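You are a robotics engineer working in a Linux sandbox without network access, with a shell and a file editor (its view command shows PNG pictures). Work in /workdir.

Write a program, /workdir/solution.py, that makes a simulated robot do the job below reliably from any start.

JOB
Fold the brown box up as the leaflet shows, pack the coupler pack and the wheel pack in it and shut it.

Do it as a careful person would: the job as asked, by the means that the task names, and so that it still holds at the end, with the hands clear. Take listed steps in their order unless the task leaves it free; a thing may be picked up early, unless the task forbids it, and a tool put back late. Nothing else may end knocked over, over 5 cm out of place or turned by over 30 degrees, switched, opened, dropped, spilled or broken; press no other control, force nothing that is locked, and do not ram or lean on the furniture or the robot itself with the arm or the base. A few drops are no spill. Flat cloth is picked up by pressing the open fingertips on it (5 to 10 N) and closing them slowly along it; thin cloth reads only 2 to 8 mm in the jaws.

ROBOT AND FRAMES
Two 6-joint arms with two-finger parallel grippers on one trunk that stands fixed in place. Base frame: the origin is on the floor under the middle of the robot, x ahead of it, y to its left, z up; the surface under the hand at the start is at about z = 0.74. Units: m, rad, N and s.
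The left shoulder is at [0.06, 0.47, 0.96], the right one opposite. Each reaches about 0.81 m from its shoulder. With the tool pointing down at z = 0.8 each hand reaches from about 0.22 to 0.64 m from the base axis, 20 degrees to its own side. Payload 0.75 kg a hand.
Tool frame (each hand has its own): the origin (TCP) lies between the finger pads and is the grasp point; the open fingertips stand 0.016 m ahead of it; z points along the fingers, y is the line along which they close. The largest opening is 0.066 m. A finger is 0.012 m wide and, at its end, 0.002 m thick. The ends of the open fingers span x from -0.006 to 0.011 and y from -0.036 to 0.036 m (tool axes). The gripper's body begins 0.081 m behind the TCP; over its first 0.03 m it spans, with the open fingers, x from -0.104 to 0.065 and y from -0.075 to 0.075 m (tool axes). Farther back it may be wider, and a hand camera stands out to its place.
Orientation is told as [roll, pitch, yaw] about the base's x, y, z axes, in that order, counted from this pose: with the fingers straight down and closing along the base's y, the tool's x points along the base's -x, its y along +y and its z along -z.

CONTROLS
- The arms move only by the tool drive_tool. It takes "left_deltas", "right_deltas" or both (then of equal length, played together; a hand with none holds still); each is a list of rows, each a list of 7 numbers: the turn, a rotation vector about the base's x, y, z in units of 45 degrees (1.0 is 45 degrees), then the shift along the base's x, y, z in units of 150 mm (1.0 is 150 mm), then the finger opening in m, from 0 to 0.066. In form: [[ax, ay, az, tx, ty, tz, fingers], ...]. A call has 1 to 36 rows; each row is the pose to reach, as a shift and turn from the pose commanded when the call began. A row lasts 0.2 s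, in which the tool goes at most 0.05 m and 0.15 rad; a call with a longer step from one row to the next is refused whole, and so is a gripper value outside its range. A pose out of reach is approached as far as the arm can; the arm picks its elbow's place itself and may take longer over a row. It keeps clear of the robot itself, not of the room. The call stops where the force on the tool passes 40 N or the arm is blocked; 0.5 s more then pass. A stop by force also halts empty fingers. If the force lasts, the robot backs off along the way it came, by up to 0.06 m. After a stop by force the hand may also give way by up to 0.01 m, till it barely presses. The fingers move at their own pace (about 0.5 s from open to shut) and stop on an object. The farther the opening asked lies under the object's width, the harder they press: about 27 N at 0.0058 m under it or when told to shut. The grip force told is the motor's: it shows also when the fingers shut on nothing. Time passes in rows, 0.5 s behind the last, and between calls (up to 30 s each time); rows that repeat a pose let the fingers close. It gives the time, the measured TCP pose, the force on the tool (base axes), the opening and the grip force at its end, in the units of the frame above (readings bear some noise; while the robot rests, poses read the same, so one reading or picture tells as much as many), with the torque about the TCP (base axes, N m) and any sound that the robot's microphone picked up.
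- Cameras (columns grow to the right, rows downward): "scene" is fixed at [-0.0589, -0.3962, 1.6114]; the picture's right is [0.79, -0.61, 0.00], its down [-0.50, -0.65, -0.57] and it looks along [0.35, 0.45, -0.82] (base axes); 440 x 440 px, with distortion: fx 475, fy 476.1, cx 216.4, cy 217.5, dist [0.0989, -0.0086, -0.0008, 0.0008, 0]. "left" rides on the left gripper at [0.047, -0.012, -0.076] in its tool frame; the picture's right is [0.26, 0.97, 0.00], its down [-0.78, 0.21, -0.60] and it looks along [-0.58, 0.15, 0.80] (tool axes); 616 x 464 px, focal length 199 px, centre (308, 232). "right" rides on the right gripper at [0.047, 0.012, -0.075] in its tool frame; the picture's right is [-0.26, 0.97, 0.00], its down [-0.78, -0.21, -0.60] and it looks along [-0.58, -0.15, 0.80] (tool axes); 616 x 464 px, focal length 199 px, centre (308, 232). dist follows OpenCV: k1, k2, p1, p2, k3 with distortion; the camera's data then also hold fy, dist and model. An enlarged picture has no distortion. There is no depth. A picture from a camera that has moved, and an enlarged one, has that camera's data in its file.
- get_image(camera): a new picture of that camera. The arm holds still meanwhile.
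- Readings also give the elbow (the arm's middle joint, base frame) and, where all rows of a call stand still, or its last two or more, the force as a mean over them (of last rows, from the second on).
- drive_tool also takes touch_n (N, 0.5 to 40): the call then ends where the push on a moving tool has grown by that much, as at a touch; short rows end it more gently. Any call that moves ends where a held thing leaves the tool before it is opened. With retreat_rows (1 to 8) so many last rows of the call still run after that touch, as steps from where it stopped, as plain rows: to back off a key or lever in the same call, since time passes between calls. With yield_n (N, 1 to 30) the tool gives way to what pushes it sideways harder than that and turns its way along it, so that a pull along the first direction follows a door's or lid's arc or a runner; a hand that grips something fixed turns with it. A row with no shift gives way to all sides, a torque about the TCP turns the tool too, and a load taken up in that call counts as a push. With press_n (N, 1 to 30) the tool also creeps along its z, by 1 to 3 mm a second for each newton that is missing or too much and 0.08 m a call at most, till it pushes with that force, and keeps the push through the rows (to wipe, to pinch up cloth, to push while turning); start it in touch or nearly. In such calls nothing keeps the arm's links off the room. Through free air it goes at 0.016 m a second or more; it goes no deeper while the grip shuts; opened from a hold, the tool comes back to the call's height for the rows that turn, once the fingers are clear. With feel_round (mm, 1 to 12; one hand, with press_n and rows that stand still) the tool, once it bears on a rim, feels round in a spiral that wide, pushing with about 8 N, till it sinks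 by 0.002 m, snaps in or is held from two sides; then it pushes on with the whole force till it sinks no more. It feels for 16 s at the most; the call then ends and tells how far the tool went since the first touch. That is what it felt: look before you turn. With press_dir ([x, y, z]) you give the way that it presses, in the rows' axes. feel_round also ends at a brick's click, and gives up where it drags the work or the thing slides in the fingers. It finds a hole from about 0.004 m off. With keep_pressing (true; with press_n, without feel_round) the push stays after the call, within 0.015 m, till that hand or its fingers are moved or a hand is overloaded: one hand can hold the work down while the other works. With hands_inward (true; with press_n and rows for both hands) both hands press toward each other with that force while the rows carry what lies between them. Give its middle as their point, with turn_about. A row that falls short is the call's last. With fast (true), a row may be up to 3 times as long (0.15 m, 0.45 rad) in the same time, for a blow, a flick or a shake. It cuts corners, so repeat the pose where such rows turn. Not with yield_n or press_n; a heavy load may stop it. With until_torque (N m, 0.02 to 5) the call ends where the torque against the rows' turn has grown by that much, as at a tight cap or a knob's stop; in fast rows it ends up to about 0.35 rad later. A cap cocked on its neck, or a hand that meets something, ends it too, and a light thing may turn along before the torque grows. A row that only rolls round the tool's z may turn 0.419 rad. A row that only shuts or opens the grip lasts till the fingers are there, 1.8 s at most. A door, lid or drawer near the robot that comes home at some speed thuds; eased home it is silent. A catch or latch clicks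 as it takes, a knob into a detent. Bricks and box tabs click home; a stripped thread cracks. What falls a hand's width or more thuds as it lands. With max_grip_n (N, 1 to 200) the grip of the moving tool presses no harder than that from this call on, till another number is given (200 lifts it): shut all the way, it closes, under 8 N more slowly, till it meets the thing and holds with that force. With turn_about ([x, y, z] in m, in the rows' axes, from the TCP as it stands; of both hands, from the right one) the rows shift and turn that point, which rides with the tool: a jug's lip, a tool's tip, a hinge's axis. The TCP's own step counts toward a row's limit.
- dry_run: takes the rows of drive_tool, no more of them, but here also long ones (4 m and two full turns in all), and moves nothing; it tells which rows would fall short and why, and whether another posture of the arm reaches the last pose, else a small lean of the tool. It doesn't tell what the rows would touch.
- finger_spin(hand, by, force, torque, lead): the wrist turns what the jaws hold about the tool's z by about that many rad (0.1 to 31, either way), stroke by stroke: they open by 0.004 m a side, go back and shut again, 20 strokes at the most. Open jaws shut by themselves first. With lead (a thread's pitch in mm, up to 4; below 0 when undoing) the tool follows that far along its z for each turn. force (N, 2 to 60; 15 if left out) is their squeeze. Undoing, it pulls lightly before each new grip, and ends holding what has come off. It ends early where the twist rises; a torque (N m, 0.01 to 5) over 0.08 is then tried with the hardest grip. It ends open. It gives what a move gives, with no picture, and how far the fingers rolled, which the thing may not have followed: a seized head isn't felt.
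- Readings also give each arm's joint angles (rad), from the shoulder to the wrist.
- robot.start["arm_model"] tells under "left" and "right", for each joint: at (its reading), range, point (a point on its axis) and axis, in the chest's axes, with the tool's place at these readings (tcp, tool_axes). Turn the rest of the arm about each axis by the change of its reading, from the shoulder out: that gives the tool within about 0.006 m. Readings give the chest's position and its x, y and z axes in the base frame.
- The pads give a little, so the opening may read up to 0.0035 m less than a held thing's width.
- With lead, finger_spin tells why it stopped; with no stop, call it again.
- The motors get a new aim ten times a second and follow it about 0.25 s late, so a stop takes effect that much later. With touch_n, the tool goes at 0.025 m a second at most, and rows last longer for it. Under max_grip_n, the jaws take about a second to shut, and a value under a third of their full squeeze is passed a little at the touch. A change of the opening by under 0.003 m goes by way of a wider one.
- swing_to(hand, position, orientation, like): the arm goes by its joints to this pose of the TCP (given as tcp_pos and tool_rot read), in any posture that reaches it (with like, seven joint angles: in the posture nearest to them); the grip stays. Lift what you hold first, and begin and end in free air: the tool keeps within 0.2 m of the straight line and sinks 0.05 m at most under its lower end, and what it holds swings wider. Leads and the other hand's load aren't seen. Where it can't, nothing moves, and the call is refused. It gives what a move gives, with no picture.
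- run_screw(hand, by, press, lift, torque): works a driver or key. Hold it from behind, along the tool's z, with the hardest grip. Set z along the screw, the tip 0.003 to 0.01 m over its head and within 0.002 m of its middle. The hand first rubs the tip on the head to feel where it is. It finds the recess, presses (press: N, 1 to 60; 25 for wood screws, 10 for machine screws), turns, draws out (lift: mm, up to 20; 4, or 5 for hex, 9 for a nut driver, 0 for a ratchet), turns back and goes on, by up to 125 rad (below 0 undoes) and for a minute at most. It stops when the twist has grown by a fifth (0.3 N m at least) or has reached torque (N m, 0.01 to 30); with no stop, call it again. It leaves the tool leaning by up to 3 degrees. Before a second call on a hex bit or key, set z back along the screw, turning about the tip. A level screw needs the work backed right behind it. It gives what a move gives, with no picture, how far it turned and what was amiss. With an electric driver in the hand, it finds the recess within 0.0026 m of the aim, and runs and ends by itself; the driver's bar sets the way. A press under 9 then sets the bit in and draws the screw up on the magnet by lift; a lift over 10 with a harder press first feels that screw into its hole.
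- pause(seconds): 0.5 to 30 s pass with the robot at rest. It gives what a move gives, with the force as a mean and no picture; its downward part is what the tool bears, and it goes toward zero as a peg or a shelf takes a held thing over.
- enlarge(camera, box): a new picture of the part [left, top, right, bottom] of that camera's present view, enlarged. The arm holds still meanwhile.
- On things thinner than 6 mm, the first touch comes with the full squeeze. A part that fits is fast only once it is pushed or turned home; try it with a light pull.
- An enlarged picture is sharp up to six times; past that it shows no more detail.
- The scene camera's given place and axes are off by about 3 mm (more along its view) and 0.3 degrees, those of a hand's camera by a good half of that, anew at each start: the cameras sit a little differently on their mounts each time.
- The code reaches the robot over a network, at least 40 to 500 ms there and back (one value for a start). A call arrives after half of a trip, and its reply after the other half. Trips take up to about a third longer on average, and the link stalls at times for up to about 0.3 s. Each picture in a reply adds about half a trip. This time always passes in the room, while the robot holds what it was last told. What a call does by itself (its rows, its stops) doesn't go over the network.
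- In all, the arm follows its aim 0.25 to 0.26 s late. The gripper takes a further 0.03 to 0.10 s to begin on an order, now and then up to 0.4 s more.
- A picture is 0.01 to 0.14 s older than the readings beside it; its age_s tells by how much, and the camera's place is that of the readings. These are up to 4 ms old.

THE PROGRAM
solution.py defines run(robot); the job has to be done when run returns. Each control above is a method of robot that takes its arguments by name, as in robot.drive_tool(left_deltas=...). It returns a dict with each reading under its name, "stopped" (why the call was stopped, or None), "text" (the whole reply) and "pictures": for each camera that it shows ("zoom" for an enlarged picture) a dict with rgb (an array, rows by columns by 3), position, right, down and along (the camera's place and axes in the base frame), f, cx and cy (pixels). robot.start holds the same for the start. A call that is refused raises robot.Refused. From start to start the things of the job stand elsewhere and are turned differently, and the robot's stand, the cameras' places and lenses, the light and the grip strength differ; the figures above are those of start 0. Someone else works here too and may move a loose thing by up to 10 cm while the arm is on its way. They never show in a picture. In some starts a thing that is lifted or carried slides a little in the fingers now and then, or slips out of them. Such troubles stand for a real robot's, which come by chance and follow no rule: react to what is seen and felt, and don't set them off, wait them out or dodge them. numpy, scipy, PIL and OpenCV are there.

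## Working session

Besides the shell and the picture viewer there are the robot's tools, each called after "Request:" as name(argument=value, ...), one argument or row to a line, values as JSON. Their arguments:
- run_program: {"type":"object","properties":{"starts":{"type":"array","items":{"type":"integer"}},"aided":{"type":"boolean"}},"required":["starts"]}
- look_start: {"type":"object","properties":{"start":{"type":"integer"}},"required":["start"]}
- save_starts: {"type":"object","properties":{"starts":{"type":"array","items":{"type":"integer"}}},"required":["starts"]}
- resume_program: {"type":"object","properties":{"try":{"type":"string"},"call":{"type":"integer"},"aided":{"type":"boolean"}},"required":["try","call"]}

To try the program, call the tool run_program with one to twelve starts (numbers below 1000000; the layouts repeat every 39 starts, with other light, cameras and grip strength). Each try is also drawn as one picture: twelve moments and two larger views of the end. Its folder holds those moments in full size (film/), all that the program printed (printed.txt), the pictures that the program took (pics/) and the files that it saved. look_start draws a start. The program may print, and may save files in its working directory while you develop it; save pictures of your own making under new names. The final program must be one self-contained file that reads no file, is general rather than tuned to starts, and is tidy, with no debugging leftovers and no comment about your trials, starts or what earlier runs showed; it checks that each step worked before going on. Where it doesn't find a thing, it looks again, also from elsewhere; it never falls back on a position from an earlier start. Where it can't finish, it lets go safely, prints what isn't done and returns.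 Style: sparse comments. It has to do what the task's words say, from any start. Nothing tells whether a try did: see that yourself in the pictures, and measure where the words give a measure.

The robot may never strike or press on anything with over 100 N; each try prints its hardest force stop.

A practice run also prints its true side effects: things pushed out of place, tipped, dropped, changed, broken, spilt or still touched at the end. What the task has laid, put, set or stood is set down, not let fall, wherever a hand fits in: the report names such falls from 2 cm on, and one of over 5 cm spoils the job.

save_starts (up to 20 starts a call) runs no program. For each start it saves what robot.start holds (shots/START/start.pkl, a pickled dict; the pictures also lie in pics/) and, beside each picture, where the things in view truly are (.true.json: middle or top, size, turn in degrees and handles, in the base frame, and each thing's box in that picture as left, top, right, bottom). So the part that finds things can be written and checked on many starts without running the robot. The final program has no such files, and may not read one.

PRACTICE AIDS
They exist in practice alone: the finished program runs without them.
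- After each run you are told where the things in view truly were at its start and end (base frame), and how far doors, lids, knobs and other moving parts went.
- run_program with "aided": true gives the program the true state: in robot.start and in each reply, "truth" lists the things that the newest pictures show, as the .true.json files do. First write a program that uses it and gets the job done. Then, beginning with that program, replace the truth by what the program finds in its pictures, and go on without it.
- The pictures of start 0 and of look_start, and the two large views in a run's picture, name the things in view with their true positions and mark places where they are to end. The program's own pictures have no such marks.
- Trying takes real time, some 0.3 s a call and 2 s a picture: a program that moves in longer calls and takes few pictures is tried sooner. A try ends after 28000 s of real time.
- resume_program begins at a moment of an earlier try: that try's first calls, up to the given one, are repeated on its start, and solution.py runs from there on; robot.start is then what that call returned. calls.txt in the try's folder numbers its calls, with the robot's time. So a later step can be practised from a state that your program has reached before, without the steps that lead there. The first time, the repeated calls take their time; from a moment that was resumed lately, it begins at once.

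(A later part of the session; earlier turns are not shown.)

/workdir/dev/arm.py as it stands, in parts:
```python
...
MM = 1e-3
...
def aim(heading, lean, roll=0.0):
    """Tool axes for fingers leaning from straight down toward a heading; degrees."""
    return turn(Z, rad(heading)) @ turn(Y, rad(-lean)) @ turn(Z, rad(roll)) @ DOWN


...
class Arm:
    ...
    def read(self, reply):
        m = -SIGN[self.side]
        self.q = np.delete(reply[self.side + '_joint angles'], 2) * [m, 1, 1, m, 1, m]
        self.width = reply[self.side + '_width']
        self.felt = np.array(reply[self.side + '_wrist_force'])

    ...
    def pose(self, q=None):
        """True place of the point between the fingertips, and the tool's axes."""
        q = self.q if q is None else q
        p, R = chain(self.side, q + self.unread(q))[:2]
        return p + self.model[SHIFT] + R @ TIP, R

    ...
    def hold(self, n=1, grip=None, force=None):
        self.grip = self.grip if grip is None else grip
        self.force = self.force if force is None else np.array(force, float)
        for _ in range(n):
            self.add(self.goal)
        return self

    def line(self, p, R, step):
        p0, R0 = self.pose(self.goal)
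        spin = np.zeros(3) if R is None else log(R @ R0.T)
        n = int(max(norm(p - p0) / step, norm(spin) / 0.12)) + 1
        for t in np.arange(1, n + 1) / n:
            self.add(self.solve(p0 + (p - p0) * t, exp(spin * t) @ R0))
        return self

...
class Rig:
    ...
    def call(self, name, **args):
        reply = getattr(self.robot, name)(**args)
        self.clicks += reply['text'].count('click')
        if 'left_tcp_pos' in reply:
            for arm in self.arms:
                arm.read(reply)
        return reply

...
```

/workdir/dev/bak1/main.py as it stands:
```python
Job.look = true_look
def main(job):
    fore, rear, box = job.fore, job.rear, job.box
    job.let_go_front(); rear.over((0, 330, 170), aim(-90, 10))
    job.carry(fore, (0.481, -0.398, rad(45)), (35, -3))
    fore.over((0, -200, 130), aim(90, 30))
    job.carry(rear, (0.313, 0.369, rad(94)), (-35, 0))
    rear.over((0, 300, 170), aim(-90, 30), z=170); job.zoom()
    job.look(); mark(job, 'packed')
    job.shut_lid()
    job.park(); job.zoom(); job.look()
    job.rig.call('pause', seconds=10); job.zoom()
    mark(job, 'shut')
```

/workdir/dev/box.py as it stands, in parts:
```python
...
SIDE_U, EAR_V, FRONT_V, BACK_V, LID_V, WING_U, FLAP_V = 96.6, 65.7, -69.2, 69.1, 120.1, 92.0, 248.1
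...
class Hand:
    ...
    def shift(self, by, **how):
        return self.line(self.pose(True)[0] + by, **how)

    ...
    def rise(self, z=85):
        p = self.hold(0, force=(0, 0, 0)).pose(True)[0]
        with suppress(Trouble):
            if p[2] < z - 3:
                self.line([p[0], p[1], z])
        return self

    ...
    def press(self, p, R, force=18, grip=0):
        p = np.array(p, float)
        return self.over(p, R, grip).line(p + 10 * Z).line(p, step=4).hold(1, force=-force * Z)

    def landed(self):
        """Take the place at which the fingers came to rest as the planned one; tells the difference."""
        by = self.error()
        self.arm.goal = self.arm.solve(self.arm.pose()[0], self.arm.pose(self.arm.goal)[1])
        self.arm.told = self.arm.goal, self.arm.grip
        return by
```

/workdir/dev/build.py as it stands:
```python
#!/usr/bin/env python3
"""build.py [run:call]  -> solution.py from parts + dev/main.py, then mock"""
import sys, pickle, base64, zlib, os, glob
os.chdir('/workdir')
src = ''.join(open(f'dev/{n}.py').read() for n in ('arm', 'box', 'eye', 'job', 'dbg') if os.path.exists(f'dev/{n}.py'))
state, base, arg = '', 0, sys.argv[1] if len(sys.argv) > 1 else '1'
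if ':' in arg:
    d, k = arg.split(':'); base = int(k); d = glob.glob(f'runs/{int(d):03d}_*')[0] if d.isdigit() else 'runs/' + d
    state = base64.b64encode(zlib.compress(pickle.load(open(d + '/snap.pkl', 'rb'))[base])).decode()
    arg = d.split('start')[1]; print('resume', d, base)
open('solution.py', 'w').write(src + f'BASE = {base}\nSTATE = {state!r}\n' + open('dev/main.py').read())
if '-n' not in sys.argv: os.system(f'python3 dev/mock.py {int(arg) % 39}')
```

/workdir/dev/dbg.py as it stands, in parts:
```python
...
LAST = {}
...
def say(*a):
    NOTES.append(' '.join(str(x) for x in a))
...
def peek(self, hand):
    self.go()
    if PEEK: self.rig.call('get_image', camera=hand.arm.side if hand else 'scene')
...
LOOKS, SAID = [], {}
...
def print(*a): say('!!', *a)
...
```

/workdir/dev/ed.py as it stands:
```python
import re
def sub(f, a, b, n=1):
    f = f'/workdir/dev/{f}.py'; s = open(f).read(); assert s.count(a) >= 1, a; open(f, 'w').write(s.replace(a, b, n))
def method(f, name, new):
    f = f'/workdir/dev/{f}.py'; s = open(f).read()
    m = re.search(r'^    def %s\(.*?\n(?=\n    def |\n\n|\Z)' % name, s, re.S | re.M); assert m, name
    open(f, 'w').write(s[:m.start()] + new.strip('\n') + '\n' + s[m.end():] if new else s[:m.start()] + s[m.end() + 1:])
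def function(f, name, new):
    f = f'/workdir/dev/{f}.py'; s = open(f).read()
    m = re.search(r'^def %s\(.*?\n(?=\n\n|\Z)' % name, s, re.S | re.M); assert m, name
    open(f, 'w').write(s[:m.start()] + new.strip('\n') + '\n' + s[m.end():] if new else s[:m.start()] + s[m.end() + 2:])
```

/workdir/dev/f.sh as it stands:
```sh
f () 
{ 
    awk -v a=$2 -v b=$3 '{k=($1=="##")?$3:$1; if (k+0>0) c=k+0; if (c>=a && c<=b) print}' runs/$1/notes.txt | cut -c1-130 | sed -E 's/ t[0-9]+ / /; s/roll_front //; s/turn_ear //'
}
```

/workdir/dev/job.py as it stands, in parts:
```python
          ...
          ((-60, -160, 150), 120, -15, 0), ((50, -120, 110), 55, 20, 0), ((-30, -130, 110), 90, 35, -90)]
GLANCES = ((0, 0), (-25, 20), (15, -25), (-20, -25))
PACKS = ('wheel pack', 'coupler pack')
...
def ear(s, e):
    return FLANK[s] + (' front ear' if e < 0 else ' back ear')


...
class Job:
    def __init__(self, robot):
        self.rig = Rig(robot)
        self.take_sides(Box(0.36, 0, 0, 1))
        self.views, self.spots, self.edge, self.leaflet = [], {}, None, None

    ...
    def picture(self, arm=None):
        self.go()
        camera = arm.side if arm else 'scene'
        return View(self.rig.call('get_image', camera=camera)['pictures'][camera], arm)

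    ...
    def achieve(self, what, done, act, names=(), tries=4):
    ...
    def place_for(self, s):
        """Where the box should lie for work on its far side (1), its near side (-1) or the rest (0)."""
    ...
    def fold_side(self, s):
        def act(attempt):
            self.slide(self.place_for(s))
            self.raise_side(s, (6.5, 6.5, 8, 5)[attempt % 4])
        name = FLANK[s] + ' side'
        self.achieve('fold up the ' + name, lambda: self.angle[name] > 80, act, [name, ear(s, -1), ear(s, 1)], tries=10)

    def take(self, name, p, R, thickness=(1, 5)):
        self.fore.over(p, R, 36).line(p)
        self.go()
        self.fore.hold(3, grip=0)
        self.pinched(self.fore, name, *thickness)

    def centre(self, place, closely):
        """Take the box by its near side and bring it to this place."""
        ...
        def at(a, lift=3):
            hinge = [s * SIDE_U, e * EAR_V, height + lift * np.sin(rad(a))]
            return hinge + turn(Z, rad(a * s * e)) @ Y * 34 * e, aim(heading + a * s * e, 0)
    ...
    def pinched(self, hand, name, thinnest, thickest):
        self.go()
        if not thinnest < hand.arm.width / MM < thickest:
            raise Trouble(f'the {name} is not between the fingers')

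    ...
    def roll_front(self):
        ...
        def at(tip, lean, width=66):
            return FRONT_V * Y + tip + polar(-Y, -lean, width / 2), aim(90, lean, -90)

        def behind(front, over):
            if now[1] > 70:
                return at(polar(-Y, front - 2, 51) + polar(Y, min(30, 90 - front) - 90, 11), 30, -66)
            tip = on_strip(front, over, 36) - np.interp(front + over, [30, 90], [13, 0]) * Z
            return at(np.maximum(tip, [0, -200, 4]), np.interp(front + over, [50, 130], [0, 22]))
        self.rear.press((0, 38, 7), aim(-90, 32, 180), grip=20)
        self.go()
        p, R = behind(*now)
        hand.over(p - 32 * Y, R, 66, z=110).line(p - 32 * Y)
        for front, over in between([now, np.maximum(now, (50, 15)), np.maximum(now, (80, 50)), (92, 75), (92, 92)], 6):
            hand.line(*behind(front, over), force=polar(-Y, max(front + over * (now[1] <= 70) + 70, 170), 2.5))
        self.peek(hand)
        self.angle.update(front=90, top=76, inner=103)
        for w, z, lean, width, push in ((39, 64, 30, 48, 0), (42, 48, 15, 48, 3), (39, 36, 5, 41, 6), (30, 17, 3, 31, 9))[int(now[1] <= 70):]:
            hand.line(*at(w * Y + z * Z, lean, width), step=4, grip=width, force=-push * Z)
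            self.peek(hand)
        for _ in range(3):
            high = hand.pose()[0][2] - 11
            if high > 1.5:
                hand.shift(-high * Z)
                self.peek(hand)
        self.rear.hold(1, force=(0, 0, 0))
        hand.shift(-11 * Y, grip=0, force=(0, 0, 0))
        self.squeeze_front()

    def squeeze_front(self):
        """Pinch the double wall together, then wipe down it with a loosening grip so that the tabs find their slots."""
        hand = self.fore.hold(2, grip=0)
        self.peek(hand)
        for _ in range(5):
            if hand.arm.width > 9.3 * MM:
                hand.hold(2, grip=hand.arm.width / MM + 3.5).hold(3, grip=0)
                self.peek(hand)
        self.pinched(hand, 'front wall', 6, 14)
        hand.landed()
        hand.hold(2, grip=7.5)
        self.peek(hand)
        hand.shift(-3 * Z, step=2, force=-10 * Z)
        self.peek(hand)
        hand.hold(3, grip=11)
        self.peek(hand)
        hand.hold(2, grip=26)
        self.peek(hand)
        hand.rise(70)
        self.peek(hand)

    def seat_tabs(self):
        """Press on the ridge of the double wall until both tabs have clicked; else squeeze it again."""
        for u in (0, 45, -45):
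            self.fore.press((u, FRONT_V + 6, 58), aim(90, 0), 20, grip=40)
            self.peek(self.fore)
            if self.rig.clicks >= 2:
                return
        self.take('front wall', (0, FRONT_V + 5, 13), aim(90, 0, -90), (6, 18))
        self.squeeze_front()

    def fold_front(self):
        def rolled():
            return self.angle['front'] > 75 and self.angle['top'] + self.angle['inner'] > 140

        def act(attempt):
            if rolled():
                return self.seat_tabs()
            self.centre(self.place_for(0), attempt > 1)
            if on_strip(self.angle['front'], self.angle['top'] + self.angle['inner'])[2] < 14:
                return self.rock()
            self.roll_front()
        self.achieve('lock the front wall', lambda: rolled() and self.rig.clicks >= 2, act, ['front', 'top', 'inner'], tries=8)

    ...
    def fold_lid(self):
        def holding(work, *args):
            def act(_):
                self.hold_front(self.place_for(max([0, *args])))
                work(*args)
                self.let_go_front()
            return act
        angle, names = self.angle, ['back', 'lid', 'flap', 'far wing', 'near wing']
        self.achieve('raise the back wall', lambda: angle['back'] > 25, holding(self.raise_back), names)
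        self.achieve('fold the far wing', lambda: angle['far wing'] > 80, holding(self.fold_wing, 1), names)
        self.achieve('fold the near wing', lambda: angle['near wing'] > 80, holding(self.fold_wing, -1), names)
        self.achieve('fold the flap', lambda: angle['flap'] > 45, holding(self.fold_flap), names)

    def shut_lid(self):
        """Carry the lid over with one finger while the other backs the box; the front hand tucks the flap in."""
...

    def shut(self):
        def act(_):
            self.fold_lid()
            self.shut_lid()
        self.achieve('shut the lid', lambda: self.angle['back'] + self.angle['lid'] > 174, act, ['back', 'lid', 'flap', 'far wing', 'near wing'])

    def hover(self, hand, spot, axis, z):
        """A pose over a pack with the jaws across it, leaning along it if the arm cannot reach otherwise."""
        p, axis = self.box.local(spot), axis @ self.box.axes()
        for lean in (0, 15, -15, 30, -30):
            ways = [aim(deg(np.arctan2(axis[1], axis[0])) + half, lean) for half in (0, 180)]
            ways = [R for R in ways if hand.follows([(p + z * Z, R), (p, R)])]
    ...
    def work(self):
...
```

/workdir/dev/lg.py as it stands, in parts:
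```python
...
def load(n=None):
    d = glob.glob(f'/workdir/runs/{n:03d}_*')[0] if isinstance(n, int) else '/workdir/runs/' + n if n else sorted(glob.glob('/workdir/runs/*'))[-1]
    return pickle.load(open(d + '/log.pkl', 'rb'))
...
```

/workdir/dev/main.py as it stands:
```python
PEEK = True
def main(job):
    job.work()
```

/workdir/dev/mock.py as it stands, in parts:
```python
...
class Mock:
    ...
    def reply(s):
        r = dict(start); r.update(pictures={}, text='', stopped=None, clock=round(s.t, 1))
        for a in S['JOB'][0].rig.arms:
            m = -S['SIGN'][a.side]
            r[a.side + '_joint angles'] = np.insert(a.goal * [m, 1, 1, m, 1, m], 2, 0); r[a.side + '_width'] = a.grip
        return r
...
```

```bash
cd /workdir/dev; cat > /tmp/e.py <<'E'
from ed import *
sub('job', "self.rear.press((0, 38, 7), aim(-90, 32, 180), grip=20)", "self.rear.press((0, 44, 7), aim(-90, 34, 180), grip=20)")
sub('job', """        for w, z, lean, width, push in ((39, 64, 30, 48, 0), (42, 48, 15, 48, 3), (39, 36, 5, 41, 6), (30, 17, 3, 31, 9))[int(now[1] <= 70):]:
            hand.line(*at(w * Y + z * Z, lean, width), step=4, grip=width, force=-push * Z)
            self.peek(hand)
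        for _ in range(3):
            high = hand.pose()[0][2] - 11
            if high > 1.5:
                hand.shift(-high * Z)
                self.peek(hand)
        self.rear.hold(1, force=(0, 0, 0))
        hand.shift(-11 * Y, grip=0, force=(0, 0, 0))
        self.squeeze_front()
""", """        for w, z, lean, width, push in STRADDLE[int(now[1] <= 70):]:
            hand.line(*at(w * Y + z * Z, lean, width), step=4, grip=width, force=-push * Z)
            self.peek(hand)
        self.rear.hold(1, force=-5 * Z)
        self.squeeze_front()
""")
sub('job', "GLANCES =", "STRADDLE = ((39, 64, 30, 48, 0), (42, 48, 15, 48, 3), (39, 36, 5, 41, 6), (30, 17, 3, 31, 8), (26, 7, 2, 27, 4))\nGLANCES =")
method('job', 'squeeze_front', '''
    def squeeze_front(self):
        """Pinch the double wall at its foot, then wipe down it with a loosening grip so that the tabs find their slots."""
        hand = self.fore
        for _ in range(4):
            gap = hand.arm.width / MM
            hand.hold(2, grip=max(gap, 24))
            for _ in range(2):
                hand.shift(min(5 - hand.pose()[0][2], 0) * Z)
                self.peek(hand)
            hand.shift((8 - gap) / 2 * Y, grip=0).hold(3)
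            self.peek(hand)
            if hand.arm.width < 9.5 * MM:
                break
        self.pinched(hand, 'front wall', 6, 10)
        hand.landed()
        hand.hold(2, grip=7.5).shift(-3 * Z, step=2, force=-10 * Z)
        self.peek(hand)
        hand.hold(3, grip=11).hold(2, grip=26, force=(0, 0, 0)).rise(70)
        self.peek(hand)
''')
method('job', 'seat_tabs', '''
    def seat_tabs(self):
        """Press on the ridge of the double wall over each tab. Unless both have clicked, squeeze it and press once more."""
        for again in (False, True):
            if again:
                self.take('front wall', (0, FRONT_V + 5, 8), aim(90, 0, -90), (6, 18))
                self.squeeze_front()
            for u in (45, -45):
                self.fore.press((u, FRONT_V + 6, 58), aim(90, 0), 20, grip=40)
                self.peek(self.fore)
            if self.rig.clicks >= 2:
                break
        self.seated = True
''')
sub('job', "lambda: rolled() and self.rig.clicks >= 2", "lambda: rolled() and self.seated")
sub('job', "            self.centre(self.place_for(0), attempt > 1)\n", "            self.seated = False\n            self.centre(self.place_for(0), attempt > 2)\n")
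sub('job', "self.views, self.spots, self.edge, self.leaflet = [], {}, None, None", "self.views, self.spots, self.edge, self.leaflet, self.seated = [], {}, None, None, False")
sub('mock', "r[a.side + '_width'] = a.grip", "r[a.side + '_width'] = max(a.grip, 0.002)")
E
PYTHONPATH=. python3 /tmp/e.py; cd ..; python3 dev/build.py 1; . dev/f.sh; f 056_start4 30 124 | grep -E '##|raise_side' | cut -c1-100
```

```text
fold_side/raise_side:884 hands -6@13/15
fold_lid/raise_back:1083 hands -4@15/36
fold_lid/let_go_front:1054 hands -4@0/24
 mock 578 s
## look 30 at 394 3 -22.5 err -4.2 -4.2 0.3 q0.96/2
## look 35 at 372 -13 -10.6 err -3.9 -4.5 0.4 q0.97/2
## look 40 at 368 -9 -7.0 err -3.8 -4.5 0.3 q0.98/2
## look 45 at 364 -11 -5.2 err -3.7 -4.5 0.4 q0.98/2
46 raise_side l: e -2,-1,-2 F -1,2,18 w66.0/0 r: e -0,-0,3 F 2,2,-4 w66.0/0
47 raise_side r: e -0,-1,-1 F 1,1,3 w66.0/0
48 raise_side r: e -2,-6,-0 F 22,8,-0 w66.0/0
49 raise_side r: e -17,5,-2 F 12,10,-5 w66.0/0
## look 53 at 359 -13 -7.8 err -4.0 -4.4 0.3 q0.98/2
## look 58 at 365 -7 -2.0 err -3.7 -4.3 0.4 q0.99/2 fs=4
59 raise_side l: e -1,0,-3 F 2,-2,17 w65.8/0 r: e -1,2,8 F 0,0,-3 w65.8/0
60 raise_side r: e 0,-1,-2 F -11,-9,6 w65.5/0
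61 raise_side r: e -1,-4,1 F 20,10,-0 w66.0/1
62 raise_side r: e -2,-4,-0 F 18,7,-5 w66.0/1
64 raise_side r: e 3,0,8 F 14,6,11 w66.0/1
## look 70 at 360 -7 -3.7 err -3.6 -4.7 0.4 q0.89/2 fs=88 ffe=-17 fbe=-16
## look 75 at 406 -14 -0.6 err -3.7 -4.2 0.5 q0.92/2
76 raise_side l: e -1,0,-2 F 11,-8,20 w40.0/0 r: e 0,0,4 F 2,1,-3 w65.8/0
77 raise_side r: e -1,1,-1 F -0,-1,9 w65.8/0
78 raise_side r: e 1,2,-1 F -8,-3,11 w66.0/1
79 raise_side r: e 13,2,5 F -1,-0,-6 w65.8/0
## look 83 at 403 -11 -0.4 err -4.2 -3.8 0.4 q0.92/2
84 raise_side l: e 0,-1,-2 F 3,-4,17 w39.8/0 r: e -2,-0,1 F 3,4,-1 w65.8/0
85 raise_side r: e 1,0,-2 F 2,4,9 w65.5/0
86 raise_side r: e 2,2,-0 F -6,0,13 w66.0/1
87 raise_side r: e 14,2,5 F -0,-1,-5 w65.8/0
## look 91 at 401 -8 -0.4 err -3.6 -4.0 0.4 q0.92/2
92 raise_side l: e -2,-1,-1 F 4,-4,16 w40.0/0 r: e -1,-1,0 F 3,3,-2 w65.8/0
93 raise_side r: e 0,0,-1 F -2,-3,4 w65.8/0
94 raise_side r: e 2,3,0 F -10,-2,8 w66.0/1
95 raise_side r: e 18,2,7 F -0,-0,-4 w65.8/0
## look 99 at 401 -4 -0.1 err -4.0 -3.9 0.4 q0.91/2
100 raise_side l: e -1,-1,-1 F 8,-6,17 w40.0/0 r: e -0,-1,2 F 6,6,1 w65.8/0
101 raise_side r: e -1,1,-1 F 1,2,8 w65.8/0
102 raise_side r: e 1,3,-1 F -6,-1,8 w66.0/1
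103 raise_side r: e 11,3,4 F -1,-1,-5 w65.8/0
## look 107 at 399 -0 -0.0 err -3.9 -4.2 0.5 q0.92/2
## look 112 at 407 -12 -0.7 err -3.6 -4.0 0.4 q0.92/2
113 raise_side l: e -1,-0,-2 F 4,-5,17 w39.6/0 r: e 1,0,5 F 3,3,-2 w66.0/0
114 raise_side r: e -1,1,-2 F -2,-4,4 w66.0/0
115 raise_side r: e 1,2,-0 F -11,-9,11 w66.0/0
116 raise_side r: e -1,0,-3 F -9,-4,-6 w66.0/0
118 raise_side r: e -1,4,7 F -15,-14,16 w66.0/0
## look 124 at 404 -9 -0.6 err -3.9 -4.5 0.5 q0.87/2 ns=93 nfe=-31 nbe=-30
```

```bash
cd /workdir; cat > dev/sides.py <<'E'
import sys,glob,pickle,numpy as np
for d in sorted(sum([glob.glob(f'/workdir/runs/{int(r):03d}_*') for r in sys.argv[1:]],[])):
    try: N=open(d+'/notes.txt').read().split('\n'); looks=pickle.load(open(d+'/looks.pkl','rb'))
    except OSError: continue
    calls=[int(l.split()[0]) for l in N if ' raise_side' in l and l[0].isdigit()]
    o={'far side':[],'near side':[]}
    for a,b in zip(looks,looks[1:]):
        cs=[c for c in calls if a[0]<c<b[0]]
        if cs and b[2]: o[b[2][0]].append(f"{(b[6] or b[4])[1][b[2][0]]:.0f}"+('' if len(cs)<5 or (b[6] or b[4])[1][b[2][0]]>80 else '!'))
    print(d.split('/')[-1],*[' '.join(v).ljust(18) for v in o.values()])
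E
python3 dev/sides.py 51 53 54 56
```

```text
051_start1 8! 94              2 90              
051_start15 3 91               1 93              
051_start16 6 88               4 92              
051_start2 6 89               6 92              
053_start0 3 94               1 1 1 90          
053_start15 2 90               1 93              
053_start16 6! 5 5 6 6 6 6 5 6 6                   
053_start22 4 90               3 92              
053_start29 1 1 1 1 1 1 1 1 1 1                   
053_start57 1 1 5 87           6 93              
053_start7 3 93               7! 7 92           
053_start9 8! 8 8 8 8 8 8 8 8 8                   
054_start15 4 90               3 93              
054_start16 5 93               4 93              
054_start22 3 94               0 1 92            
054_start29 0 1 89             0 0 3 93          
054_start3 5 94               0 2 91            
054_start4 1 16! 94           2 93              
054_start57 5 89               0 1 5 93          
054_start9 6! 93              4 93              
056_start10 4 92               2 91              
056_start3 4 92               1 93              
056_start4 4 88               0 0 1 1 92        
056_start5 8! 94              8! 94             
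056_start57 3 93               0 0 3 4 93        
056_start6 1 90               0 1 1 90          
056_start8 8 91               2 92              
056_start9 6 93               0 5! 93           
```

```bash
cd /workdir/dev; cat > /tmp/e.py <<'E'
from ed import *
sub('job', "ear(s, 1)], tries=10)", "ear(s, 1)], tries=16)")
method('job', 'shut', '''
    def shut(self):
        def done():
            return angle['back'] + angle['lid'] > 174 and min(angle['far wing'], angle['near wing'], angle['flap']) > 55

        def act(_):
            self.fold_lid()
            self.shut_lid()
        angle = self.angle
        self.achieve('shut the lid', done, act, LID)
''')
sub('job', "angle, names = self.angle, ['back', 'lid', 'flap', 'far wing', 'near wing']", "angle = self.angle")
sub('job', "), names)\n", "), LID)\n", 4)
sub('job', "PACKS =", "LID = ('back', 'lid', 'flap', 'far wing', 'near wing')\nPACKS =")
E
PYTHONPATH=. python3 /tmp/e.py; cd ..; cat > dev/main.py <<'E'
PEEK = True
def main(job):
    job.work()
    job.rig.call('pause', seconds=30); job.picture(job.fore.arm)
    say('## after 30 s', *[f"{n}={LAST['box'].angle[n]:.1f}" for n in ('top', 'back', 'lid', 'flap')], 'was', round(LOOKS[-1][6][1]['lid'], 1))
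E
python3 dev/build.py 1; grep -n "LID)" dev/job.py | wc -l
```

```text
fold_side/raise_side:885 hands -6@13/15
fold_lid/raise_back:1084 hands -4@15/36
fold_lid/let_go_front:1055 hands -4@0/24
 mock 608 s
5
```

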